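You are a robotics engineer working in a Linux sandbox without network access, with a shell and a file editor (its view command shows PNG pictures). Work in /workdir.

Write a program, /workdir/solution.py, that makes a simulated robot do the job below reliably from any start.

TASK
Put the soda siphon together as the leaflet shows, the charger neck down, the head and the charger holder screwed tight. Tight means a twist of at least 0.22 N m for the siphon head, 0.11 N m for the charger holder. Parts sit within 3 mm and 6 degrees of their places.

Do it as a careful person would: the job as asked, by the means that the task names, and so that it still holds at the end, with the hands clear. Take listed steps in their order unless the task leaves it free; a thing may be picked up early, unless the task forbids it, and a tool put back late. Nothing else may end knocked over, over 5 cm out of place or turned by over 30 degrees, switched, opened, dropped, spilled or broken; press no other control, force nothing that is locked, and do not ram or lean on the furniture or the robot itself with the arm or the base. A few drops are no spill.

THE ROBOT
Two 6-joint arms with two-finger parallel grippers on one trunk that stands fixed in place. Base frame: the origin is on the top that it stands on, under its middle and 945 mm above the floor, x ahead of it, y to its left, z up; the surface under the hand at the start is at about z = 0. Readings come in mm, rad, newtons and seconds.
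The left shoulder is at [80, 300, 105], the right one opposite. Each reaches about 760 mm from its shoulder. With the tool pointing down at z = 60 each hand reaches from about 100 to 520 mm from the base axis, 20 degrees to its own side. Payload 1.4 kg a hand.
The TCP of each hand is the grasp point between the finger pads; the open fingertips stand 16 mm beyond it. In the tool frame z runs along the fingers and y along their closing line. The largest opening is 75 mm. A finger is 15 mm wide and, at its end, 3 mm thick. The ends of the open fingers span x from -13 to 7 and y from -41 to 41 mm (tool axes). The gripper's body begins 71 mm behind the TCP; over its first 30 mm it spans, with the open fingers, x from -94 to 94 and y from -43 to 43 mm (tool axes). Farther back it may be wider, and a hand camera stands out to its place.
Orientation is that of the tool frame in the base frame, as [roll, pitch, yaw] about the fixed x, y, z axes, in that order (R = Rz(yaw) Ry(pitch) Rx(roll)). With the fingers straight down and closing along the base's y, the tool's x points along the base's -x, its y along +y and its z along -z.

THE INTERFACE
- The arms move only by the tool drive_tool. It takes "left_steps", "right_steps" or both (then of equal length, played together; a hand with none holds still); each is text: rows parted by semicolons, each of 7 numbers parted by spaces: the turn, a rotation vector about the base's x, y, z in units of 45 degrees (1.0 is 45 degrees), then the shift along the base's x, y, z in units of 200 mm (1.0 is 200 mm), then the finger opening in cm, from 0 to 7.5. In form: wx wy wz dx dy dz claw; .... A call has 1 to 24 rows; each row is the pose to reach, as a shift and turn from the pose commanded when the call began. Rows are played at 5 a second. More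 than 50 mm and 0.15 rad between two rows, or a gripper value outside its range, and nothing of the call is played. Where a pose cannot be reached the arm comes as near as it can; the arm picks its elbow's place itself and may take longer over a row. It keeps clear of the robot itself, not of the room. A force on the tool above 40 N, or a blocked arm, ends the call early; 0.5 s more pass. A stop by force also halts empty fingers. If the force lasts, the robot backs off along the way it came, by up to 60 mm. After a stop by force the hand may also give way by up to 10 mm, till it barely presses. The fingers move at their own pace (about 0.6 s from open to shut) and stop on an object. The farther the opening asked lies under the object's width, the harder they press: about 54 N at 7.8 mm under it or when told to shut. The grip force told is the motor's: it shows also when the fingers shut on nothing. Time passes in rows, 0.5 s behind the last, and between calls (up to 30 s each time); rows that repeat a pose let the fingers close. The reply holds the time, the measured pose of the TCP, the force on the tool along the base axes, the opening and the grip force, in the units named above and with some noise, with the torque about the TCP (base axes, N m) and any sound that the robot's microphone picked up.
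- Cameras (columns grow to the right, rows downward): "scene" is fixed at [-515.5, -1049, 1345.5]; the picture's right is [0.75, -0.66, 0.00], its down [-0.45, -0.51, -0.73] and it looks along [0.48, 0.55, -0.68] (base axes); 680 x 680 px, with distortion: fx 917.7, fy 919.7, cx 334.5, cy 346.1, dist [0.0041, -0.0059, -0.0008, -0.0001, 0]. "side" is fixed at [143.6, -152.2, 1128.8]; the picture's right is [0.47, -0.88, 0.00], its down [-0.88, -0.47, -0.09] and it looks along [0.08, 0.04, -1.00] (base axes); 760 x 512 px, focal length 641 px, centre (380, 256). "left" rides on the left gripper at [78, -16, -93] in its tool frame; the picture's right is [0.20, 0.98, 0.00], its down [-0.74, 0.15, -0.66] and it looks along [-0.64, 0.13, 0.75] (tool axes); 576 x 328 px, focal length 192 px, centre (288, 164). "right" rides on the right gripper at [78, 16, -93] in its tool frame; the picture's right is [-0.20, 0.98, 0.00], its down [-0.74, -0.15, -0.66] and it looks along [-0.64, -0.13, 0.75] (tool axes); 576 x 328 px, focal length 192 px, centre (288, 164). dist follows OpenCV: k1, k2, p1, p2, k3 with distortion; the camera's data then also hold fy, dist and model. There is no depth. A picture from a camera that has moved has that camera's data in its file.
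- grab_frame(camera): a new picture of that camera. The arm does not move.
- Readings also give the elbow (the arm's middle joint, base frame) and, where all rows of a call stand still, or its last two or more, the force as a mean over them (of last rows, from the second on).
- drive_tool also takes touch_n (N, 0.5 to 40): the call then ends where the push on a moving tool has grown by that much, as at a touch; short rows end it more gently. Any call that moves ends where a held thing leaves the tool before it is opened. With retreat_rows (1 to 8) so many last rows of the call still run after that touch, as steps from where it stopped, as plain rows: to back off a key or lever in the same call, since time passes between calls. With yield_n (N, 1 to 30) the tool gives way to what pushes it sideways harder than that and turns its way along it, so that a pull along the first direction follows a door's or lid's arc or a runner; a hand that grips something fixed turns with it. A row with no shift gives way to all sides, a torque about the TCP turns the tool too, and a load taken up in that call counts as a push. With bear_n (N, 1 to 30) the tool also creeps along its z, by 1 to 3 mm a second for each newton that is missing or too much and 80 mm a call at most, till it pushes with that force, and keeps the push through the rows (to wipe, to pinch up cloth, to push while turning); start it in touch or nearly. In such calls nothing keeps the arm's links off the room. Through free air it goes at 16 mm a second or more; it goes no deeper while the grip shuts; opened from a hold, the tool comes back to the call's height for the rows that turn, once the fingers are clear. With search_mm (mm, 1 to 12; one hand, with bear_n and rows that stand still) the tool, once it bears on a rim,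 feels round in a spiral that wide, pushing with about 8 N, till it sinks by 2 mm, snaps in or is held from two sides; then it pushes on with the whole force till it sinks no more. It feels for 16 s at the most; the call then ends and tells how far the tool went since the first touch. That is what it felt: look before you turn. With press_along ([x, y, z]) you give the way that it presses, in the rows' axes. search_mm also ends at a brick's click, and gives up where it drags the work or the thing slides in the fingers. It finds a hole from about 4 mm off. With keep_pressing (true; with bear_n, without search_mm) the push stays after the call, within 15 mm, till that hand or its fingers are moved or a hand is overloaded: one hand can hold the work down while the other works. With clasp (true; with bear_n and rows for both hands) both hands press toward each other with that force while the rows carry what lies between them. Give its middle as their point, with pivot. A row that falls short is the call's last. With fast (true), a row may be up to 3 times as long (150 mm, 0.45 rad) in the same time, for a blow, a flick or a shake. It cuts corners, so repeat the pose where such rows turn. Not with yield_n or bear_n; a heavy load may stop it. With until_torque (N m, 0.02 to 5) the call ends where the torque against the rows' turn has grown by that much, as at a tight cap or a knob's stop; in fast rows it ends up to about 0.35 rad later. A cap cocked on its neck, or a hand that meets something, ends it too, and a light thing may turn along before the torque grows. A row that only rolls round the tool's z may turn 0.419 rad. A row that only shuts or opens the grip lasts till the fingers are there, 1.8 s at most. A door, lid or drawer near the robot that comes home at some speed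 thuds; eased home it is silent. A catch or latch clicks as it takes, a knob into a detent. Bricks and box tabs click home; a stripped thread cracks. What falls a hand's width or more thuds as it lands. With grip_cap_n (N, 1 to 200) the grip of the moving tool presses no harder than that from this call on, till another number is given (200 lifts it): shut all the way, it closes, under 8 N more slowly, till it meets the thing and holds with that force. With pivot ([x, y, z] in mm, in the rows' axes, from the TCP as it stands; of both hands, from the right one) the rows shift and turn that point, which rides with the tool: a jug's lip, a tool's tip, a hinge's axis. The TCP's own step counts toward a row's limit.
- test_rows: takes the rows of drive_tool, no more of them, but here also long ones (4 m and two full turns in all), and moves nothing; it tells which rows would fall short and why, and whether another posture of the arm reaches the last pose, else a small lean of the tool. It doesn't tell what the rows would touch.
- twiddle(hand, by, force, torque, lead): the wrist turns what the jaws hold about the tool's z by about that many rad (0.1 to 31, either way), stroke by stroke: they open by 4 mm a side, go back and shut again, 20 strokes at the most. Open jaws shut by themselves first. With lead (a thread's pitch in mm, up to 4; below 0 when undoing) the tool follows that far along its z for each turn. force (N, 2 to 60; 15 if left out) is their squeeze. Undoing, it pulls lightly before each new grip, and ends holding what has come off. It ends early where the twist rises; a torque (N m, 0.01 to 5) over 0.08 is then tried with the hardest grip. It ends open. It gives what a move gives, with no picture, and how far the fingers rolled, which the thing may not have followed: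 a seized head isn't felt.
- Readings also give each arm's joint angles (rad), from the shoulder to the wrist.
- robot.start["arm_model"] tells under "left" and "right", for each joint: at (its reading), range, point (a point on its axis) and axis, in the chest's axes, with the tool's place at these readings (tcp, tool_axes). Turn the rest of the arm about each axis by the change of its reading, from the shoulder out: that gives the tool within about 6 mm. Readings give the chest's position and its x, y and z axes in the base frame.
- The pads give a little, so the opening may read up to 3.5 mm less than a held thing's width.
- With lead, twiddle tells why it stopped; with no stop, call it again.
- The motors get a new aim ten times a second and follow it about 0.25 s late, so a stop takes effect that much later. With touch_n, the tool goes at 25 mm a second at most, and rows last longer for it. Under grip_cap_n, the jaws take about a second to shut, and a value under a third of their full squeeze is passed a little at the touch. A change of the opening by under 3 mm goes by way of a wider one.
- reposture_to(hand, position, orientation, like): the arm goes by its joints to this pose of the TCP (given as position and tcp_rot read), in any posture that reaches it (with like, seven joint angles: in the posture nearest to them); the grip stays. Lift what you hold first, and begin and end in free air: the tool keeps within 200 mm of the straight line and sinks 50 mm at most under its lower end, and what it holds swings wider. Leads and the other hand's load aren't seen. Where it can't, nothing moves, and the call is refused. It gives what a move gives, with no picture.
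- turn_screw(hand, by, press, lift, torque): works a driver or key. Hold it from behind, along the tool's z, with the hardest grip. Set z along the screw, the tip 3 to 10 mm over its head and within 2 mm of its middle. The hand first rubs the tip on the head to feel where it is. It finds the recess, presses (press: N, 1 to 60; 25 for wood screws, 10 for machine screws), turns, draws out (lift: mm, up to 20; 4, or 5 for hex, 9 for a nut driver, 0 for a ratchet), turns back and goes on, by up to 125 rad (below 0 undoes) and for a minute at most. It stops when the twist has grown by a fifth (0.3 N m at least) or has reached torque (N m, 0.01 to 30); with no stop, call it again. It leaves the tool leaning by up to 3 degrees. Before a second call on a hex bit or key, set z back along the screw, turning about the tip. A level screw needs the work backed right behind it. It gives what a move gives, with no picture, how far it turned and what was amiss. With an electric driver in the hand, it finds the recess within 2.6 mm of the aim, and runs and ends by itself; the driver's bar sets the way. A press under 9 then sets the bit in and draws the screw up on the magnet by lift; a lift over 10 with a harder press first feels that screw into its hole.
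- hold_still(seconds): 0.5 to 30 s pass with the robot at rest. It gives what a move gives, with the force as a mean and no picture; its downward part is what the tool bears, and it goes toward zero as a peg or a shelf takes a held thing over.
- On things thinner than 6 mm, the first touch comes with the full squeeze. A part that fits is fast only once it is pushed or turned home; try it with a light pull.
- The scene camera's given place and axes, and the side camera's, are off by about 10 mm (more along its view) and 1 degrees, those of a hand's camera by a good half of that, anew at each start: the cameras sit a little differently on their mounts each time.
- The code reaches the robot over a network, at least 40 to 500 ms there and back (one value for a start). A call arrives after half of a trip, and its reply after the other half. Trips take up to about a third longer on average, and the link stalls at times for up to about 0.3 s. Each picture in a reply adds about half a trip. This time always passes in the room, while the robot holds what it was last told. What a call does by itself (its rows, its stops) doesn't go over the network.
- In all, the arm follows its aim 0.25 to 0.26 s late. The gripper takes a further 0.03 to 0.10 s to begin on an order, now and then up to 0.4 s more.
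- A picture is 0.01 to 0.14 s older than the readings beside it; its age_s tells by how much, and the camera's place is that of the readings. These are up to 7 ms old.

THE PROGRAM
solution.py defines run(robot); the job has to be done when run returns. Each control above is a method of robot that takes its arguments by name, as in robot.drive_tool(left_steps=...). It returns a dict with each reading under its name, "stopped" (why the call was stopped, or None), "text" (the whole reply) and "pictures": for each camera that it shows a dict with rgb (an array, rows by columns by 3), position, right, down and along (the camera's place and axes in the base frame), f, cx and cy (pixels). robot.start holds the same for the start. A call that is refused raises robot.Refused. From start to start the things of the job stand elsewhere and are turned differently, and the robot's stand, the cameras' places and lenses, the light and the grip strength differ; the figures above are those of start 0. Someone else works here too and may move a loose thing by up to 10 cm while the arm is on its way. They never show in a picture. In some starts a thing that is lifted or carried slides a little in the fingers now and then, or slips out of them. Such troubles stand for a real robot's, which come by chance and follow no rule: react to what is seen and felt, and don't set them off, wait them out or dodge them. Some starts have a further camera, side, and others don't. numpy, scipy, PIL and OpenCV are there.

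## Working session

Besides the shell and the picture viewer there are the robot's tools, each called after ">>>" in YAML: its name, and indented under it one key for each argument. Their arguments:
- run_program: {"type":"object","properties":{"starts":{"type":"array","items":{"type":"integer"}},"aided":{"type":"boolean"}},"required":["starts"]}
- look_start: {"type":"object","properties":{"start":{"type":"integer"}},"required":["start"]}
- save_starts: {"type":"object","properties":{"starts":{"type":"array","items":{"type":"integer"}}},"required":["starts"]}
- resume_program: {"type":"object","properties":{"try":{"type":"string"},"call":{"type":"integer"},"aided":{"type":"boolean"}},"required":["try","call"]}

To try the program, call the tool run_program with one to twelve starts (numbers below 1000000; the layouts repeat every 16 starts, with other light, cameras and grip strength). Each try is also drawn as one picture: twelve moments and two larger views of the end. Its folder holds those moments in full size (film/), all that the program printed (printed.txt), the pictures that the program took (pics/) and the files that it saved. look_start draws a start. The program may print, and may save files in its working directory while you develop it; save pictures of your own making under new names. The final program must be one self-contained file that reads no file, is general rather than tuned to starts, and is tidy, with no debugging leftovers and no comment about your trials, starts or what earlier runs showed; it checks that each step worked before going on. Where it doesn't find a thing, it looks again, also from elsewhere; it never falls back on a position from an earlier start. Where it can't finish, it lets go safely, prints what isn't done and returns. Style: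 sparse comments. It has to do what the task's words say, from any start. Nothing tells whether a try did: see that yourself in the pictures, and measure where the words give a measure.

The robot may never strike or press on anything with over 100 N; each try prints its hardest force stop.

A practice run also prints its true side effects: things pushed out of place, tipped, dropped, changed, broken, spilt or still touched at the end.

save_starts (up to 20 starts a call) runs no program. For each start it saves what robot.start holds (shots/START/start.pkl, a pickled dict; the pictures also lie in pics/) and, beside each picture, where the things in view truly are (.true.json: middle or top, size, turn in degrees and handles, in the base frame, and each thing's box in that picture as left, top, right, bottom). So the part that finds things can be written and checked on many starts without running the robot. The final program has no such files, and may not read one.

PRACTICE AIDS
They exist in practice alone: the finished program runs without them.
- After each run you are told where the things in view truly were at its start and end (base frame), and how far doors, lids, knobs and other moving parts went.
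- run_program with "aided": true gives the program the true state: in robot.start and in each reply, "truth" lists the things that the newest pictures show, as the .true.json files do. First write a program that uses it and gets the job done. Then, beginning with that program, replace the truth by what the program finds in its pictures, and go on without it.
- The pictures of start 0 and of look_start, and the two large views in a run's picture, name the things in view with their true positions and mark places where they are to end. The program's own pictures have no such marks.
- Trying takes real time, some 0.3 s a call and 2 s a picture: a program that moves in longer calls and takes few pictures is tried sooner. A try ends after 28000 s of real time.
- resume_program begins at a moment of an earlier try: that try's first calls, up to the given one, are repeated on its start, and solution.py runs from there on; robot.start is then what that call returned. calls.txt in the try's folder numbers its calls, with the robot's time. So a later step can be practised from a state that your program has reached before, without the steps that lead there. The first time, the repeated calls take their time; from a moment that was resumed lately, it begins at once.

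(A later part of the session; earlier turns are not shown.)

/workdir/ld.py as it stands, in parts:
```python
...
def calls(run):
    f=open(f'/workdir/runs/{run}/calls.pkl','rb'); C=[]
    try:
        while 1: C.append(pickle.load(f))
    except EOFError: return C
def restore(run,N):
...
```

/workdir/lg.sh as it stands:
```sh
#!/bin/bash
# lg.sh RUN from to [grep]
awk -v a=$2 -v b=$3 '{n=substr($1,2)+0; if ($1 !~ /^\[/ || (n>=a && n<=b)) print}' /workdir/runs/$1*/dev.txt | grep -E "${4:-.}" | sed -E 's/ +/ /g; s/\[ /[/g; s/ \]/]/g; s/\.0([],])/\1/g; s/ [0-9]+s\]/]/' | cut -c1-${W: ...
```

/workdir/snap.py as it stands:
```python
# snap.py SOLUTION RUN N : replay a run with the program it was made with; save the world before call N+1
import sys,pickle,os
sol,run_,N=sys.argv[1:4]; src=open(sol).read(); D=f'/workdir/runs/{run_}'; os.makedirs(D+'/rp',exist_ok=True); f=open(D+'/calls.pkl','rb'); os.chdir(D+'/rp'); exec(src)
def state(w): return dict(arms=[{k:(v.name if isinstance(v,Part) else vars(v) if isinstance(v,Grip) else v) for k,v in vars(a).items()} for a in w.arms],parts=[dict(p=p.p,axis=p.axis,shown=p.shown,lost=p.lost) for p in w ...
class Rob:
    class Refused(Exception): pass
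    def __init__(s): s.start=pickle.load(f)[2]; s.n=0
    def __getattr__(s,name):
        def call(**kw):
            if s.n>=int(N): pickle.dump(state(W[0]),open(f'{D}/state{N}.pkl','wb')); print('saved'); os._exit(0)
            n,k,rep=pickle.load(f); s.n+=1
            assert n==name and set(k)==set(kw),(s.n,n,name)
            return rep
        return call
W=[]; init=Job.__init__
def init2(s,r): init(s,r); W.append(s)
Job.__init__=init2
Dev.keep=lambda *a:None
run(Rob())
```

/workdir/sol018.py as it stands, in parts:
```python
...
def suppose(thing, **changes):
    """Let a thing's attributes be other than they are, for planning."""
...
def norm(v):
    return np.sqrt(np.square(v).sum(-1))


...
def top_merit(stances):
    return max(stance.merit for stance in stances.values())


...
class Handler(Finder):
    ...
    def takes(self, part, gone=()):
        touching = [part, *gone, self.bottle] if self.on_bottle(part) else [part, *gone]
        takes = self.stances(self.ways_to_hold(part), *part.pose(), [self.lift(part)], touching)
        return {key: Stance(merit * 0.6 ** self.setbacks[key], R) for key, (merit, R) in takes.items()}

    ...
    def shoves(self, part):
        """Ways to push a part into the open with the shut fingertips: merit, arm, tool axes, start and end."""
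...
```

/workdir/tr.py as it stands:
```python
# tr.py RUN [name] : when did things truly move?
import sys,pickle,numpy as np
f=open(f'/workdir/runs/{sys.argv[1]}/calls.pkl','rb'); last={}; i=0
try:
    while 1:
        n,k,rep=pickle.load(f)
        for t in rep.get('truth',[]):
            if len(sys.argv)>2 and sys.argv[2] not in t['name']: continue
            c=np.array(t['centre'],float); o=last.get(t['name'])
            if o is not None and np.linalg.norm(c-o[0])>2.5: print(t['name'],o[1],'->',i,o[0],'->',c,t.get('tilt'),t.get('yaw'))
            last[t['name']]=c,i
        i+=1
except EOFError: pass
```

```bash
cd /workdir && grep -E "DROP|FOUND|MISSING|FORCED|shove|TROUBLE|END" runs/018_*/dev.txt | cut -c1-220
```

```text
runs/018_start208/dev.txt:[66 425s] DROP measuring sleeve row 3 16 at [135.9  30.9 190.9] low 162
runs/018_start208/dev.txt:[68 433s] TROUBLE travel the measuring sleeve slipped out of the left hand
runs/018_start208/dev.txt:[109 717s] FOUND measuring sleeve [134.2 -10.   13.7] [ 0.6 -0.8  0.1] true [146.0, -11.0, 13.0] 84 scatter 41 bottle 187
runs/018_start208/dev.txt:[109 722s] FORCED measuring sleeve takes 1.06
runs/018_start208/dev.txt:[109 722s] >> shove sleeve t=363
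runs/018_start208/dev.txt:[109 723s] << shove False
runs/018_start208/dev.txt:[149 822s] TROUBLE travel the measuring sleeve slipped out of the left hand
runs/018_start208/dev.txt:[164 889s] FOUND measuring sleeve [156.  156.9  13.8] [-1.   0.2  0.1] true [166.0, 153.0, 14.0] 84 scatter 128 bottle 276
runs/018_start208/dev.txt:[196 941s] TROUBLE approach the left hand does not get round the measuring sleeve
runs/018_start208/dev.txt:[239 1042s] TROUBLE pick the measuring sleeve slipped out of the right hand
runs/018_start208/dev.txt:[248 1085s] FOUND measuring sleeve [167.1  91.1  13.7] [0.  1.  0.1] true [180.0, 91.0, 13.0] 84 scatter 68 bottle 218
runs/018_start208/dev.txt:[448 1577s] DROP siphon head row 6 11 at [312.8  24.1 274.4] low 244
runs/018_start208/dev.txt:[450 1583s] TROUBLE travel the siphon head slipped out of the left hand
runs/018_start208/dev.txt:[459 1612s] FOUND siphon head [398.1 -90.8  22.2] [-1.   0.2 -0.1] true [411.0, -80.0, 22.0] 97 scatter 143 bottle 92
runs/018_start208/dev.txt:[492 1742s] FORCED siphon head takes 0.60
runs/018_start208/dev.txt:[492 1742s] >> shove head t=992
runs/018_start208/dev.txt:[492 1742s] << shove False
runs/018_start208/dev.txt:[570 2001s] TROUBLE travel the right arm does not get through
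runs/018_start208/dev.txt:[596 2078s] TROUBLE travel the right arm does not get through
runs/018_start208/dev.txt:[614 2130s] TROUBLE travel a move of the right arm was refused: row 18 steps farther than a row can; nothing moved
runs/018_start208/dev.txt:[873 3534s] END t=1660 cpu=474
runs/018_start210/dev.txt:[163 675s] TROUBLE approach the siphon head is not where it was
runs/018_start210/dev.txt:[175 732s] FOUND siphon head [435.9 -65.9  31.7] [0. 0. 1.] true [432.0, -71.0, 32.0] 0 scatter 0 bottle 201
runs/018_start210/dev.txt:[485 2025s] END t=848 cpu=213
runs/018_start211/dev.txt:[46 328s] TROUBLE travel the measuring sleeve slipped out of the right hand
runs/018_start211/dev.txt:[56 378s] FOUND measuring sleeve [73.6  0.9 13.8] [-0.5  0.9  0.1] true [77.0, -1.0, 14.0] 84 scatter 0 bottle 218
runs/018_start211/dev.txt:[56 381s] FORCED measuring sleeve takes 0.20
runs/018_start211/dev.txt:[56 381s] >> shove sleeve t=176
runs/018_start211/dev.txt:[68 450s] FOUND measuring sleeve [94.5 51.7 13.8] [-0.9  0.5  0.1] true [100.0, 51.0, 13.0] 84 scatter 0 bottle 207
runs/018_start211/dev.txt:[68 450s] << shove True
runs/018_start211/dev.txt:[265 1013s] DROP siphon head row 6 11 at [283.5 -88.5 280.5] low 250
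runs/018_start211/dev.txt:[267 1020s] TROUBLE travel the siphon head slipped out of the right hand
runs/018_start211/dev.txt:[276 1051s] FOUND siphon head [408.4  51.7  22.2] [-0.3 -1.  -0.1] true [415.0, 43.0, 22.0] 97 scatter 188 bottle 139
runs/018_start211/dev.txt:[407 1703s] DROP charger row 7 10 at [275.2  46.8 287.2] low 255
runs/018_start211/dev.txt:[409 1710s] TROUBLE travel the charger slipped out of the left hand
runs/018_start211/dev.txt:[418 1737s] FOUND charger [334.9  73.8   9.3] [ 0.9  0.5 -0. ] true [340.0, 71.0, 9.0] 90 scatter 66 bottle 101
runs/018_start211/dev.txt:[446 1797s] TROUBLE put_down the charger slipped out of the right hand
runs/018_start211/dev.txt:[460 1854s] FOUND charger [165.2  35.1   9.2] [ 0.  1. -0.] true [172.0, 34.0, 9.0] 90 scatter 111 bottle 133
runs/018_start211/dev.txt:[463 1866s] TROUBLE approach the charger is not where it was
runs/018_start211/dev.txt:[469 1896s] FOUND charger [195.2  82.2   9. ] [0.1 1.  0. ] true [203.0, 81.0, 9.0] 90 scatter 88 bottle 135
runs/018_start211/dev.txt:[673 2801s] END t=1304 cpu=294
runs/018_start212/dev.txt:[131 630s] TROUBLE approach the siphon head is not where it was
runs/018_start212/dev.txt:[138 662s] FOUND siphon head [354.6   8.6  31.7] [ 0. -0.  1.] true [359.0, 15.0, 32.0] 0 scatter 0 bottle 115
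runs/018_start212/dev.txt:[458 2100s] END t=897 cpu=201
runs/018_start213/dev.txt:[105 520s] DROP riser tube row 7 10 at [257.5  90.3 314.8] low 230
runs/018_start213/dev.txt:[107 529s] TROUBLE travel the riser tube slipped out of the left hand
runs/018_start213/dev.txt:[122 589s] FOUND riser tube [192.5  22.1  13. ] [-0.5 -0.9  0. ] true [200.0, 27.0, 9.0] 86 scatter 94 bottle 65
runs/018_start213/dev.txt:[125 607s] FORCED riser tube takes 1.26
runs/018_start213/dev.txt:[125 607s] >> shove tube t=281
runs/018_start213/dev.txt:[125 607s] << shove False
runs/018_start213/dev.txt:[355 1485s] DROP charger row 7 9 at [270.7  54.4 298.1] low 266
runs/018_start213/dev.txt:[357 1489s] TROUBLE travel the charger slipped out of the left hand
runs/018_start213/dev.txt:[413 1675s] FOUND charger [ 94.9 336.1   9. ] [0.8 0.6 0. ] true [99.0, 349.0, 9.0] 90 scatter 332 bottle 358
runs/018_start213/dev.txt:[413 1676s] >> shove charger t=804
runs/018_start213/dev.txt:[413 1676s] << shove False
runs/018_start213/dev.txt:[413 1678s] TROUBLE mount neither hand can take the charger to its place
runs/018_start213/dev.txt:[413 1679s] >> shove charger t=804
runs/018_start213/dev.txt:[413 1679s] << shove False
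runs/018_start213/dev.txt:[413 1680s] TROUBLE mount neither hand can take the charger to its place
runs/018_start213/dev.txt:[413 1681s] >> shove charger t=804
runs/018_start213/dev.txt:[413 1682s] << shove False
runs/018_start213/dev.txt:[413 1683s] TROUBLE mount neither hand can take the charger to its place
runs/018_start213/dev.txt:[413 1684s] >> shove charger t=804
runs/018_start213/dev.txt:[413 1684s] << shove False
runs/018_start213/dev.txt:[413 1685s] TROUBLE mount neither hand can take the charger to its place
runs/018_start213/dev.txt:[413 1686s] >> shove charger t=804
runs/018_start213/dev.txt:[413 1687s] << shove False
runs/018_start213/dev.txt:[413 1688s] TROUBLE mount neither hand can take the charger to its place
runs/018_start213/dev.txt:[413 1689s] >> shove charger t=804
runs/018_start213/dev.txt:[413 1690s] << shove False
runs/018_start213/dev.txt:[413 1691s] TROUBLE mount neither hand can take the charger to its place
runs/018_start213/dev.txt:[413 1691s] END t=804 cpu=231
runs/018_start214/dev.txt:[193 746s] TROUBLE pick the siphon head slipped out of the left hand
runs/018_start214/dev.txt:[203 778s] FOUND siphon head [ 115.  -169.8   31.7] [0. 0. 1.] true [124.0, -170.0, 32.0] 0 scatter 0 bottle 221
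runs/018_start214/dev.txt:[377 1508s] TROUBLE approach the charger holder is not where it was
runs/018_start214/dev.txt:[384 1532s] FOUND charger holder [ 197.5 -180.7   32.6] [0. 0. 1.] true [207.0, -180.0, 33.0] 0 scatter 0 bottle 168
runs/018_start214/dev.txt:[544 2243s] END t=1031 cpu=231
runs/018_start216/dev.txt:[40 302s] DROP measuring sleeve row 10 20 at [315.8 236.2 277.2] low 248
runs/018_start216/dev.txt:[42 314s] TROUBLE travel the measuring sleeve slipped out of the left hand
runs/018_start216/dev.txt:[51 364s] FOUND measuring sleeve [323.  259.5  13.7] [0.1 1.  0.1] true [317.0, 259.0, 14.0] 84 scatter 24 bottle 300
runs/018_start216/dev.txt:[112 538s] DROP riser tube row 7 12 at [233.1  54.4 330.1] low 248
runs/018_start216/dev.txt:[114 547s] TROUBLE travel the riser tube slipped out of the right hand
runs/018_start216/dev.txt:[123 574s] FOUND riser tube [369.1  74.3  10.4] [ 0.7 -0.7  0.1] true [367.0, 74.0, 9.0] 86 scatter 137 bottle 138
runs/018_start216/dev.txt:[126 592s] FORCED riser tube takes 1.29
runs/018_start216/dev.txt:[126 592s] >> shove tube t=295
runs/018_start216/dev.txt:[138 644s] FOUND riser tube [323.   40.8   8.1] [ 0.4 -0.9  0.1] true [319.0, 42.0, 9.0] 86 scatter 91 bottle 86
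runs/018_start216/dev.txt:[138 644s] << shove True
runs/018_start216/dev.txt:[138 644s] >> shove tube t=336
runs/018_start216/dev.txt:[150 698s] FOUND riser tube [364.8  70.1   7.8] [ 0.7 -0.7  0.1] true [363.0, 70.0, 9.0] 86 scatter 133 bottle 132
runs/018_start216/dev.txt:[150 698s] << shove True
runs/018_start216/dev.txt:[269 996s] DROP siphon head row 5 14 at [ 290.3 -209.2  277.2] low 248
runs/018_start216/dev.txt:[271 1002s] TROUBLE travel the siphon head slipped out of the right hand
runs/018_start216/dev.txt:[280 1034s] FOUND siphon head [ 375.8 -295.    22.5] [ 1.  -0.  -0.1] true [369.0, -295.0, 22.0] 97 scatter 121 bottle 269
runs/018_start216/dev.txt:[289 1065s] FORCED siphon head takes 1.29
runs/018_start216/dev.txt:[289 1065s] >> shove head t=594
runs/018_start216/dev.txt:[301 1107s] FOUND siphon head [ 322.4 -250.2   21.6] [ 0.9  0.3 -0.1] true [319.0, -253.0, 22.0] 96 scatter 52 bottle 213
runs/018_start216/dev.txt:[301 1107s] << shove True
runs/018_start216/dev.txt:[533 1937s] TROUBLE travel a move of the left arm was refused: row 17 steps farther than a row can; nothing moved
runs/018_start216/dev.txt:[607 2398s] END t=1169 cpu=272
runs/018_start217/dev.txt:[145 615s] DROP siphon head row 10 14 at [265.5   8.6 278.8] low 247
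runs/018_start217/dev.txt:[147 624s] TROUBLE travel the siphon head slipped out of the left hand
runs/018_start217/dev.txt:[161 686s] FOUND siphon head [ 344.  -107.3   22.5] [-0.6 -0.8 -0.1] true [342.0, -103.0, 22.0] 97 scatter 140 bottle 128
runs/018_start217/dev.txt:[164 703s] FORCED siphon head takes -1.00
runs/018_start217/dev.txt:[164 703s] >> shove head t=316
runs/018_start217/dev.txt:[164 703s] << shove False
runs/018_start217/dev.txt:[164 703s] >> shove head t=316
runs/018_start217/dev.txt:[164 703s] << shove False
runs/018_start217/dev.txt:[164 704s] TROUBLE mount neither hand can take the siphon head to its place
runs/018_start217/dev.txt:[167 721s] >> shove head t=326
runs/018_start217/dev.txt:[167 721s] << shove False
runs/018_start217/dev.txt:[167 724s] TROUBLE mount neither hand can take the siphon head to its place
runs/018_start217/dev.txt:[170 739s] >> shove head t=337
runs/018_start217/dev.txt:[170 740s] << shove False
runs/018_start217/dev.txt:[170 740s] TROUBLE mount neither hand can take the siphon head to its place
runs/018_start217/dev.txt:[173 755s] >> shove head t=347
runs/018_start217/dev.txt:[173 755s] << shove False
runs/018_start217/dev.txt:[173 756s] TROUBLE mount neither hand can take the siphon head to its place
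runs/018_start217/dev.txt:[176 768s] >> shove head t=356
runs/018_start217/dev.txt:[176 769s] << shove False
runs/018_start217/dev.txt:[176 772s] TROUBLE mount neither hand can take the siphon head to its place
runs/018_start217/dev.txt:[179 786s] >> shove head t=367
runs/018_start217/dev.txt:[179 786s] << shove False
runs/018_start217/dev.txt:[179 788s] TROUBLE mount neither hand can take the siphon head to its place
runs/018_start217/dev.txt:[179 788s] END t=367 cpu=144
```

```bash
cd /workdir && cat mc.py; W=230 ./lg.sh 018_start217 0 180 "see|FOUND|>>|TROUBLE" | tail -60; ls runs/018_start217
```

```text
# how often can a dropped part be taken?  mc.py N [code]
import pickle,glob,sys,json,time
exec(''.join(open(f).read() for f in sorted(glob.glob('/workdir/src/[a-z]_*.py'))))
np.set_printoptions(precision=1,suppress=True,linewidth=220)
NM={'siphon bottle':'bottle','measuring sleeve':'sleeve','riser tube':'riser','gas charger':'charger','siphon head':'head','charger holder':'holder'}
def world(N):
    st=pickle.load(open(f'/workdir/shots/{N}/start.pkl','rb')); T={}
    for f in glob.glob(f'/workdir/shots/{N}/pics/000_*.true.json'):
        for t in json.load(open(f))['things']: T[NM.get(t['name'],t['name'])]=t
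    class R: start=st
    w=Job(R)
    for k in NM.values(): getattr(w,k).p=np.r_[T[k]['centre'][:2],round(T[k]['foot_top_z'][0])].astype(float)
    w.riser.shown,w.charger.shown=(47,999),(17,999)
    w.block.p=np.array(T['parts block']['centre'],float); w.block.R=turn(UP*T['parts block']['yaw']*DEG)
    x,y=T['leaflet']['centre'][:2]; yaw=(T['leaflet']['yaw']+90)*DEG; board=BOARD@turn(yaw*UP).T+[x,y,0]
    w.leaflet.R=turn(yaw*UP)@basis(unit(BOARD[3]-BOARD[0]),[0,-1,0]); w.leaflet.p=board.mean(0)+37*w.leaflet.R[:,2]
    for a in w.arms: a.read=w.parked(a)
    return w
def cases(n,seed=0):
    rng=np.random.default_rng(seed)
    for i in range(n):
        N=[2,3,4,6,7,8,9,10,15,2][i//5%10]; w=world(N); k=i%5; part=w.parts[1+k]
        for p in w.parts[1:1+k]: w.stack(p,FITS[p.name].home); w.to_do.pop(0)
        t=rng.uniform(0,1); m=across(part.p*(1-t)+w.bottle.p*t+rng.normal(size=3)*55,UP); az=rng.uniform(0,2*np.pi); d=level(rng.uniform(0,2*np.pi)); part.shown=WHOLE
        foot,part.axis=part.shape.lying(az)
        for s in range(300):
            part.p=foot+m+d*s*2; zs=np.linspace(2,part.shape.height-2,12); X=part.p+zs[:,None]*part.axis
            G=[(o.gap(X)-part.shape.radius_at(zs)).min() for o in w.solids(part)]
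            if min(G)>0: break
        o=w.solids(part)[np.argmin(G)]; yield i,N,w,part,getattr(o,'name','block' if o is w.block else 'leaflet'),min(G)
if __name__=='__main__':
    C=Counter()
    for i,N,w,part,near,g in cases(int(sys.argv[1])):
        takes=w.takes(part); best=max(t.merit for t in takes.values()); C[part.name,'ok' if best>.3 else 'tight' if best>0 else 'no']+=1
        if best<=0: print(i,N,part.name,part.at(part.shape.height/2),part.axis,near,'%.0f'%g,'bottle %.0f'%norm((part.at(part.shape.height/2)-w.bottle.p)[:2]))
    print(sorted(C.items()))
[125] see r bottle True q0.81 n185 sh [0. 0.3 -0.2] rot [0.3 0.3 -0.] est [319.2 18.3 90.3] [0.1 -0.] true [317, 21, 90] 0
[125] see r riser True q0.92 n34 sh [0.5 0.3 -1.] rot [0.5 0.6 -0.] est [319.5 19.5 126.2] [0.5 -0.2] true [317, 22, 126] 1
[125] >> let_go left t=227
[128] >> seated tube 29 right t=232
[129] see l bottle True q0.74 n93 sh [-0.4 1.4 0.3] rot [-0.7 -0.1 0.] est [318.8 18.5 90.3] [0.2 0.] true [317, 21, 90] 0
[129] see l riser True q0.89 n33 sh [1.7 0.3 -0.8] rot [-1. -0.9 0.] est [320.7 18. 113.7] [-0.6 0.8] true [318, 22, 114] 0
[130] see r bottle True q0.80 n165 sh [0.1 -0.2 0.1] rot [0.3 0.3 -0.] est [318.5 18.1 90.3] [0.2 0.] true [317, 21, 90] 0
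[130] see r riser True q0.77 n38 sh [-0.1 0.1 0.5] rot [2.3 0.6 0.] est [319.9 19.5 114.] [-0.2 -0.2] true [318, 22, 114] 0
[130] >> mount head False t=232
[132] >> pick left head 67/42 az-112 t=242
[132] >> approach left head 67/42 az-112 t=242
[134] see l head True q0.79 n141 sh [0.7 -2.8 1.5] rot [-0.1 0.6 0.] est [130.8 -56.5 31.9] [0.3 -0.] true [132, -58, 32] 0
[136] see l head True q0.72 n178 sh [-0.4 -0.5 1.] rot [-0.1 0.3 0.] est [130.9 -56.6 31.9] [0.3 -0.] true [132, -58, 32] 0
[140] see l head True q0.69 n203 sh [0.8 -0.3 0.9] rot [-0.2 -0.1 0.] est [131.1 -56.6 31.9] [0.3 -0.] true [132, -58, 32] 0
[142] see l head True q0.70 n152 sh [0.4 0.5 0.8] rot [-0.7 -0.4 0.] est [130.3 -56.3 32.5] [0.2 0.3] true [131, -58, 32] 0
[145] see l head True q0.71 n154 sh [0.4 1.1 0.5] rot [-0.1 0.5 0.] est [129.1 -53.6 67.4] [0.5 -0.4] true [130, -55, 66] 2
[145] >> insert left t=260
[147] TROUBLE travel the siphon head slipped out of the left hand
[147] >> mount head True t=266
[151] >> locate head t=273
[161] see r head True q0.78 n79 sh [-0.8 -0.3 -1.2] rot [-0.6 0.2 0.3] est [343.9 -107.6 22.3] [-32.1 -47.]
[161] see r head True q0.81 n85 sh [0.9 0.8 0.8] rot [0.4 -0.3 -0.1] est [344. -107.3 22.5] [-32.1 -46.9]
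[161] FOUND siphon head [344. -107.3 22.5] [-0.6 -0.8 -0.1] true [342, -103, 22] 97 scatter 140 bottle 128
[161] >> seated tube 29 t=305
[163] see l bottle True q0.69 n234 sh [-0.6 1.4 -0.1] rot [-0.5 0.2 0.] est [318.7 17.9 90.2] [0.1 0.] true [317, 21, 90] 0
[163] see l riser True q0.78 n33 sh [1.6 1.1 -1.2] rot [3.3 1.6 -0.] est [318.3 22.3 113.] [1.2 -2.5] true [318, 22, 114] 0
[164] >> shove head t=316
[164] >> shove head t=316
[164] TROUBLE mount neither hand can take the siphon head to its place
[164] >> mount head True t=316
[164] >> seated tube 29 t=316
[166] see l bottle True q0.70 n229 sh [-1.7 -0.5 0.6] rot [-0.5 0.1 0.] est [318.4 17.6 90.3] [0.1 0.1] true [317, 21, 90] 0
[166] see l riser True q0.77 n30 sh [1.8 -0.3 -1.5] rot [3.7 1.1 -0.] est [318.5 22.2 112.9] [0.8 -2.7] true [318, 22, 114] 0
[167] >> shove head t=326
[167] TROUBLE mount neither hand can take the siphon head to its place
[167] >> mount head True t=326
[167] >> seated tube 29 t=326
[169] see l bottle True q0.73 n233 sh [-1.1 -0.4 0.3] rot [-0.4 0.1 0.] est [318.3 17.5 90.3] [0.1 0.1] true [317, 21, 90] 0
[169] see l riser True q0.77 n32 sh [1.4 0.3 -1.4] rot [4. 0.3 -0.] est [319.2 22.5 113.] [0.2 -3.] true [318, 22, 114] 0
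[170] >> shove head t=337
[170] TROUBLE mount neither hand can take the siphon head to its place
[170] >> mount head True t=337
[170] >> seated tube 29 t=337
[172] see l bottle True q0.71 n235 sh [-0.6 0.9 -0.1] rot [-0.2 0.1 0.] est [318.1 17.4 90.3] [0.2 0.1] true [317, 21, 90] 0
[172] see l riser True q0.76 n32 sh [1. 1.2 -1.2] rot [3.4 1.2 -0.] est [318. 21.8 113.] [0.9 -2.5] true [318, 22, 114] 0
[173] >> shove head t=347
[173] TROUBLE mount neither hand can take the siphon head to its place
[173] >> mount head True t=347
[173] >> seated tube 29 t=347
[175] see l bottle True q0.70 n236 sh [-0.9 0.3 0.8] rot [-0.5 -0.2 0.] est [318. 17.2 90.3] [0.1 0.1] true [317, 21, 90] 0
[175] see l riser True q0.74 n33 sh [2. -0.2 -1.3] rot [2.9 0.6 -0.] est [318.7 21. 113.1] [0.4 -2.1] true [318, 22, 114] 0
[176] >> shove head t=356
[176] TROUBLE mount neither hand can take the siphon head to its place
[176] >> mount head True t=356
[176] >> seated tube 29 t=356
[178] see l bottle True q0.69 n231 sh [-0.4 1.2 0.4] rot [-0.5 -0. 0.] est [317.8 17.1 90.3] [0.1 0.1] true [317, 21, 90] 0
[178] see l riser True q0.78 n32 sh [1.4 1. -1.3] rot [3.7 2. -0.] est [317. 21.9 113.] [1.5 -2.7] true [318, 22, 114] 0
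[179] >> shove head t=367
[179] TROUBLE mount neither hand can take the siphon head to its place
[179] >> clear_away t=367
calls.pkl
calls.txt
dev.txt
film
film.png
ov
pics
printed.txt
solution.py
```

```bash
cd /workdir && (OMP_NUM_THREADS=1 timeout 550 python3 snap.py sol018.py 018_start217 164 &  OMP_NUM_THREADS=1 timeout 550 python3 snap.py sol018.py 018_start213 413; wait)
```

```text
The measuring sleeve is in place.
Working on the riser tube: the riser tube slipped out of the left hand.
The riser tube is in place.
The siphon head is in place.
Working on the charger: the charger slipped out of the left hand.
Working on the charger: neither hand can take the charger to its place.
Working on the charger: neither hand can take the charger to its place.
Working on the charger: neither hand can take the charger to its place.
Working on the charger: neither hand can take the charger to its place.
Working on the charger: neither hand can take the charger to its place.
Working on the charger: neither hand can take the charger to its place.
Not done: charger, charger holder.
```

```bash
cd /workdir && ls runs/018_start217/*.pkl runs/018_start213/*.pkl; cat > a1.py <<'E'
from ld import *
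w=restore('018_start217',164)
for p in w.parts: print(p.name,p.p,p.axis)
for b in w.boxes: print(b.p,b.R)
h=w.head
print(top_merit(w.takes(h)))
with suppose(w.holder,p=None): print('no holder',top_merit(w.takes(h)), len(list(w.shoves(h))))
with suppose(w.bottle,p=None): print('no bottle',top_merit(w.takes(h)))
with suppose(w.block,p=None): print('no block',top_merit(w.takes(h)))
with suppose(w.leaflet,p=None): print('no leaf',top_merit(w.takes(h)))
E
OMP_NUM_THREADS=1 python3 a1.py; python3 tr.py 018_start217 | tail -20
```

```text
runs/018_start213/calls.pkl
runs/018_start217/calls.pkl
runs/018_start217/state164.pkl
bottle [318.2  17.5   0.3] [0. 0. 1.]
measuring sleeve None [-0. -0.  1.]
riser tube [318.3  17.6  29.3] [0. 0. 1.]
siphon head [361.6 -81.4  26.3] [-0.6 -0.8 -0.1]
charger [317.7 139.6  35.2] [ 0. -0.  1.]
charger holder [ 348.4 -148.8   -0. ] [ 0. -0.  1.]
[342.3 182.9  26. ] [[-0.5  0.9  0. ]
 [-0.9 -0.5  0. ]
 [ 0.   0.   1. ]]
[ 553.4 -222.8  116. ] [[ 0.5 -0.   0.9]
 [-0.  -1.  -0. ]
 [ 0.9  0.  -0.5]]
-1.0
no holder 1.2780009008271602 15
no bottle -1.0
no block -1.0
no leaf -1.0
measuring sleeve 47 -> 48 [319.  21. 213.] -> [317.  20. 215.] 0 178.0
measuring sleeve 50 -> 51 [317.  20. 215.] -> [317.  21. 200.] 0 178.0
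measuring sleeve 53 -> 54 [317.  21. 200.] -> [317.  21. 173.] 0 178.0
measuring sleeve 57 -> 58 [317.  21. 172.] -> [317.  21. 160.] 0 178.0
riser tube 74 -> 75 [339. 183.  91.] -> [337. 183. 165.] 0 -119.0
riser tube 76 -> 77 [337. 183. 165.] -> [311.  21. 303.] 3 -141.0
riser tube 81 -> 82 [311.  21. 302.] -> [315.  18. 281.] 2 -141.0
riser tube 102 -> 103 [316.  20. 281.] -> [317.  20. 276.] 1 -142.0
riser tube 107 -> 108 [317.  20. 278.] -> [317.  20. 281.] 1 -142.0
riser tube 113 -> 114 [318.  21. 280.] -> [318.  20. 261.] 1 -142.0
riser tube 116 -> 117 [318.  21. 260.] -> [317.  22. 221.] 1 -142.0
riser tube 119 -> 120 [317.  22. 221.] -> [317.  22. 174.] 1 -142.0
riser tube 122 -> 123 [317.  22. 173.] -> [317.  22. 126.] 1 -142.0
riser tube 126 -> 127 [317.  23. 126.] -> [318.  22. 114.] 0 -142.0
siphon head 142 -> 143 [131. -58.  32.] -> [129. -55.  64.] 2 107.0
siphon head 145 -> 146 [130. -55.  66.] -> [ 358. -125.   27.] 102 -41.0
charger holder 145 -> 146 [ 349. -144.   33.] -> [ 371. -185.   21.] 82 29.0
siphon head 146 -> 147 [ 358. -125.   27.] -> [ 342. -103.   22.] 97 -37.0
charger holder 146 -> 147 [ 371. -185.   21.] -> [ 269. -239.   17.] 90 29.0
charger holder 147 -> 148 [ 269. -239.   17.] -> [ 256. -246.   17.] 90 29.0
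```

```bash
cd /workdir && cat > a2.py <<'E'
from ld import *
import glob,os
mx=[]
for d in sorted(glob.glob('runs/018_*')):
    C=calls(os.path.basename(d))
    for i,(n,kw,rep) in enumerate(C):
        if n=='drive_tool' and not kw.get('fast'):
            t=kw.get('left_steps') or kw.get('right_steps'); A=np.array([r.split() for r in t.split(';')],float); W=np.vstack([np.zeros(3),A[:,:3]])*np.pi/4
            mx.append((norm(np.diff(W,axis=0)).max(),len(A),norm(W).max(),d[-3:],i))
    del C
for m in sorted(mx)[::-1][:8]: print(m)
E
OMP_NUM_THREADS=1 python3 a2.py; W=250 ./lg.sh 018_start208 540 640 | grep -v "see " | head -90
```

```text
(np.float64(0.14811905276715973), 17, np.float64(1.9334787270989477), '208', 568)
(np.float64(0.1339742871313605), 23, np.float64(2.461676656245868), '211', 57)
(np.float64(0.13346139381579872), 23, np.float64(1.8468368210671908), '211', 502)
(np.float64(0.1334264443848797), 23, np.float64(2.4786270807107167), '211', 29)
(np.float64(0.13306386860295655), 16, np.float64(1.6690565022613935), '216', 278)
(np.float64(0.1324859791007303), 20, np.float64(1.936130287282048), '208', 594)
(np.float64(0.13197993831634394), 15, np.float64(1.3513023057552533), '213', 410)
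(np.float64(0.13197670960304297), 19, np.float64(1.5822578671493321), '216', 121)
[540] drive l 1 d [0.3 -0.3 0.2] w0 P [363.3 32.7 275.3] F [-1.2 -0.2 -0.9] Tz 0.01 -0.03 g 23.6 31.4 
[542] OFFSET [0. -0.6] h 205.3 [-0.1 0.1]
[542] << centre 1.22
[542] >> lower left t=1061
[543] drive l 3 d [0.2 0.3 -18.8] w0 P [364.7 32.9 257.1] F [1.7 0.8 -0.5] Tz 0.01 -0.02 g 23.6 31.7 
[545] OFFSET [0.7 -0.1] h 186.8 [0.2 -0.]
[546] drive l 1 d [-0. -0. -7.2] w0 P [364.8 32.9 250.1] F [1.6 0.2 0.6] Tz -0.01 -0.03 g 23.6 31.1 
[548] OFFSET [0.5 -0.1] h 179.4 [0.3 -0.]
[549] drive l 1 d [0. 0. -6.6] w0 P [364. 32.7 247.3] F [-0.6 2. 1.9] Tz 0.0 -0.02 g 23.6 31.4 
[551] OFFSET [0.1 -0.5] h 176.9 [0.3 0.4]
[551] << lower True
[551] >> let_go left t=1071
[552] drive l 1 d [-1.8 0.1 -0.3] w1 P [363.3 32.3 247.5] F [2.1 0.3 1.9] Tz -0.02 0.03 g 23.6 31.0 
[553] drive l 2 d [0. 0. 0.] w0 P [363.5 32.5 247.3] F [0.6 -0.1 1.5] Tz -0.01 -0.01 g 40.5 0.0 
[554] drive l 3 d [5.5 46.4 18.2] w0 P [367.4 78.9 262.7] F [-3. -0.4 -2.5] Tz 0.03 -0.04 g 40.5 0.2 
[554] << let_go head
[554] >> seated head 178 right t=1077
[556] SEAT siphon head dz -0.2 top off [0.2 1.1] lean [0.3 1.5]
[556] << seated True
[556] >> tighten head t=1077
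[557] drive l 19 d [-84.7 253.5 38.1] w124 P [282.1 331.1 302.9] F [1.1 -0.9 1.6] Tz 0.04 0.03 g 74.5 0.0 
[558] drive r 12 d [-70.7 -278.7 93.7] w80 P [296.7 -327.5 316.6] F [1.4 0.2 2.] Tz 0.0 -0.03 g 74.5 0.0 
[558] >> approach left bottle 122/90 az-75 t=1088
[559] drive l 14 d [62.3 -238. -148.9] w85 P [347.5 97.5 156.1] F [0.2 -0.1 1.6] Tz -0.04 0.02 g 74.5 0.1 
[561] drive l 6 d [10.5 -39.1 -18.6] w0 P [355.7 56.4 134.1] F [-2.5 0.9 0.9] Tz -0.05 0.01 g 74.5 0.1 
[563] drive l 3 d [5.5 -18.4 -6.5] w1 P [360. 37.8 128.4] F [-0.3 0.8 0.6] Tz -0.03 0.0 g 74.5 0.1 
[564] drive l 1 d [1. 0.1 0.] w0 P [361.2 37.8 128.9] F [-0.5 1.1 -0.9] Tz -0.01 0.0 g 74.5 0.1 
[566] drive l 2 d [0. 0. 0.] w0 {'grip_cap_n': 40} P [361.7 37.4 128.9] F [-1.3 0.5 -0.6] Tz 0.0 -0.01 g 57.7 31.7 
[567] >> approach right bottle 241/65 az108 t=1101
[568] drive r 17 d [90.8 331.1 -18.8] w111 P [399.4 12.1 308.7] F [-4.7 1.8 -4.6] Tz -0.03 0.16 g 52.4 0.1 
[569] drive r 4 d [3.1 1. 1.1] w1 P [405.3 11.6 310.4] F [-3.7 0.7 -4.3] Tz 0.01 0.09 g 52.4 0.1 
[570] drive r 3 d [0.3 0.4 -0.3] w0 P [400.8 10.6 305.8] F [-4.7 0.2 -5.] Tz 0.03 0.09 g 52.4 0.0 
[570] TROUBLE travel the right arm does not get through
[570] >> mount head True t=1110
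[571] drive l 1 d [-3. -0.2 -0.7] w0 P [361.3 36.7 129.2] F [1.4 0.5 0.8] Tz -0.08 0.01 g 57.7 32.6 
[572] drive l 2 d [0. 0. 0.] w0 P [361.3 37. 129.2] F [1.3 0.1 0.2] Tz 0.0 -0.02 g 74.8 0.0 
[573] drive l 3 d [-12.6 43. 21.8] w0 P [348.2 79.4 149.3] F [1.6 -1.2 -1.3] Tz 0.04 -0.02 g 74.8 0.1 
[574] drive l 17 d [-68. 253. 152.8] w86 P [278.4 331.2 301.7] F [-0.1 -1.1 -1.6] Tz -0.02 -0.01 g 74.8 0.1 
[575] drive r 17 d [-111.8 -329.6 14.1] w112 P [277.5 -322.1 313.7] F [0.1 1. 3.7] Tz 0.03 0.02 g 74.3 0.1 
[575] >> tighten head t=1124
[576] drive r 1 d [17.7 -4. 3.8] w4 P [295.4 -327.2 318.1] F [-0.4 0.4 -0.1] Tz 0.02 0.0 g 74.3 0.0 
[576] >> approach left bottle 122/90 az-75 t=1125
[577] drive l 16 d [66.7 -238.5 -149.1] w85 P [345. 95.6 157.1] F [-0.5 0. 0.6] Tz 0.0 0.02 g 74.8 0.1 
[579] drive l 6 d [11.2 -38.8 -20.4] w0 P [354.7 56.5 132.3] F [-1.4 0.7 1.1] Tz -0.07 0.02 g 74.8 0.1 
[580] drive l 1 d [1.3 -0.2 2.8] w1 P [356.8 56.4 133.8] F [-1. 0.6 -1.1] Tz -0.02 0.0 g 74.8 0.0 
[582] drive l 3 d [5. -18.3 -6.4] w1 P [360.4 38.5 128.5] F [-1.3 1. -0.2] Tz -0.01 -0.01 g 74.8 0.2 
[583] drive l 1 d [0.9 -0.1 -0.1] w0 P [362.8 37.9 128.4] F [-0.4 -0.7 0.5] Tz 0.04 0.0 g 74.8 0.0 
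[584] drive l 1 d [-0.5 0.5 -0.2] w0 P [363.9 38.3 128.2] F [-0.3 0.5 0.6] Tz 0.0 0.04 g 74.8 0.0 
[585] drive l 1 d [-1.4 -0. -0.2] w0 P [362. 38.5 126.3] F [0.3 -0.1 -1.3] Tz 0.06 0.01 g 74.8 0.1 
[587] drive l 1 d [-0.2 0.5 1.9] w0 P [362.6 38.4 130.1] F [-0.1 0.3 0.6] Tz 0.03 0.02 g 74.8 0.2 
[588] drive l 1 d [-0.3 0.4 -0.9] w0 P [362.4 38.2 130.2] F [0.9 -0.7 0.2] Tz 0.01 -0.02 g 74.8 0.1 
[589] drive l 1 d [-0.5 0.4 -0.6] w0 P [362.5 38.6 129.9] F [-0.6 -0.5 0.2] Tz 0.02 -0.02 g 74.8 0.0 
[590] drive l 1 d [-0.3 0.3 -0.7] w0 P [362.2 39.3 128.5] F [0.3 -0.1 1.9] Tz 0.04 -0.01 g 74.8 0.1 
[592] drive l 2 d [0. 0. 0.] w0 {'grip_cap_n': 40} P [361.9 39.1 128.5] F [0.8 -0.3 -0.5] Tz -0.01 -0.01 g 57.6 32.6 
[593] >> approach right bottle 241/65 az108 t=1146
[594] drive r 20 d [95.7 332.8 -20.6] w111 P [408.5 12.8 305.] F [-5.9 1.1 -4.9] Tz 0.01 0.05 g 52.7 0.0 
[595] drive r 6 d [0.1 0.3 1.2] w0 P [403.3 14.9 303.] F [-1. 1.4 -2.1] Tz -0.03 0.14 g 52.7 0.1 
[596] drive r 6 d [1.3 0.1 5.7] w1 P [410.3 14.9 307.5] F [1.6 0.9 0.] Tz -0.04 0.03 g 52.7 0.0 
[596] TROUBLE travel the right arm does not get through
[596] >> mount head True t=1158
[597] drive l 1 d [-1.3 -0.2 -1.7] w0 P [361. 38.3 128.5] F [0.9 0.1 1.] Tz -0.06 0.01 g 57.6 32.3 
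[598] drive l 2 d [0. 0. 0.] w0 P [360.7 38.7 128.3] F [-0.5 0. 0.4] Tz 0.01 -0.02 g 74.5 0.1 
[599] drive l 3 d [-13.5 42.4 22.4] w0 P [348.7 79.6 147.8] F [1.8 -2. -1.1] Tz 0.03 0.05 g 74.5 0.0 
[600] drive l 15 d [-71.7 250.7 152.2] w86 P [274.9 331.3 298.9] F [0.1 -0.5 -0.5] Tz 0.03 0.04 g 74.5 0.0 
[601] drive r 17 d [-119.7 -329.1 5.2] w112 P [271.1 -322.9 309.2] F [-0.2 0.5 1.2] Tz 0.02 0.01 g 74.7 0.0 
[601] >> tighten head t=1170
[602] drive r 1 d [22.2 -4.5 9.9] w6 P [291.9 -328.9 320.5] F [-1. -0.7 0.1] Tz 0.03 0.02 g 74.7 0.1 
[602] >> approach left bottle 122/90 az-75 t=1172
[603] drive l 16 d [71.8 -237.7 -147.] w86 P [347.2 93.9 156.8] F [0.5 1.1 -0.7] Tz 0.0 -0.02 g 74.5 0.0 
[605] drive l 6 d [10.6 -38.7 -19.4] w0 P [355.2 56.9 134.5] F [-0.1 -0.3 0.9] Tz -0.01 0.02 g 74.5 0.2 
[606] drive l 1 d [1. -0.1 1.5] w1 P [356.8 56.9 136.4] F [-0.3 0. 0.1] Tz -0.03 0.01 g 74.5 0.0 
[608] drive l 3 d [4.9 -18.7 -8.1] w1 P [361.4 37.8 128.1] F [-0.5 0.5 1.4] Tz -0.02 0.05 g 74.5 0.0 
[609] drive l 1 d [0. 0.5 0.1] w0 P [361.7 37.9 127.3] F [-1.1 0.4 0.3] Tz 0.0 0.0 g 74.5 0.0 
[610] drive l 1 d [-0.2 0.5 0.2] w0 P [362.1 38.4 127.5] F [1.1 0.6 0.5] Tz -0.01 0.02 g 74.5 0.1 
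[611] drive l 1 d [-0.9 -0.3 0.5] w0 P [361.8 37.9 128.1] F [0.2 0.5 -0.2] Tz 0.01 -0.03 g 74.5 0.0 
[613] drive l 2 d [0. 0. 0.] w0 {'grip_cap_n': 40} P [361.5 38.2 127.7] F [-1. -0.1 0.2] Tz 0.02 0.01 g 57.5 32.4 
[614] >> approach right bottle 241/65 az108 t=1188
[614] TROUBLE travel a move of the right arm was refused: row 18 steps farther than a row can; nothing moved
[614] >> mount head True t=1188
[615] drive l 1 d [-1.9 0. -2.5] w0 P [361.3 38.4 127.6] F [1. -0.2 0.9] Tz -0.09 0.01 g 57.5 32.6 
[616] drive l 2 d [0. 0. 0.] w0 P [360.5 38. 127.2] F [-0.1 0.1 0.] Tz -0.03 -0.01 g 74.9 0.2 
[617] drive l 3 d [-13.5 43.3 21.2] w0 P [348.1 79.9 146.8] F [2.3 -0.2 -0.1] Tz -0.01 -0.01 g 74.9 0.1 
[618] drive l 17 d [-67.8 251.8 154.5] w86 P [278. 332.1 300.2] F [1.4 -0.6 -0.2] Tz 0.0 0.02 g 74.9 0.0 
[618] >> tighten head t=1198
[618] >> approach left bottle 122/90 az-75 t=1198
[619] drive l 14 d [67.8 -238.6 -147.6] w85 P [347.1 94. 158.4] F [0.6 0.7 0.7] Tz 0.03 0.0 g 74.9 0.0 
[621] drive l 6 d [10.8 -38.4 -20.1] w0 P [357.1 56.9 133.6] F [0.4 0.8 0.3] Tz -0.06 0.01 g 74.9 0.0 
[623] drive l 3 d [5.2 -18.4 -6.3] w1 P [359.9 37.5 127.5] F [-0.5 0.9 1.6] Tz -0.04 0.03 g 74.9 0.3 
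[624] drive l 1 d [0.8 0.6 0.4] w0 P [361.8 37.6 128.2] F [-0.1 0.8 0.7] Tz 0.04 -0.01 g 74.9 0.1 
[625] drive l 1 d [-0.1 0.6 0.] w0 P [361.8 37.6 128.3] F [-1.2 0. 0.8] Tz -0.02 -0.02 g 74.9 0.0 
```

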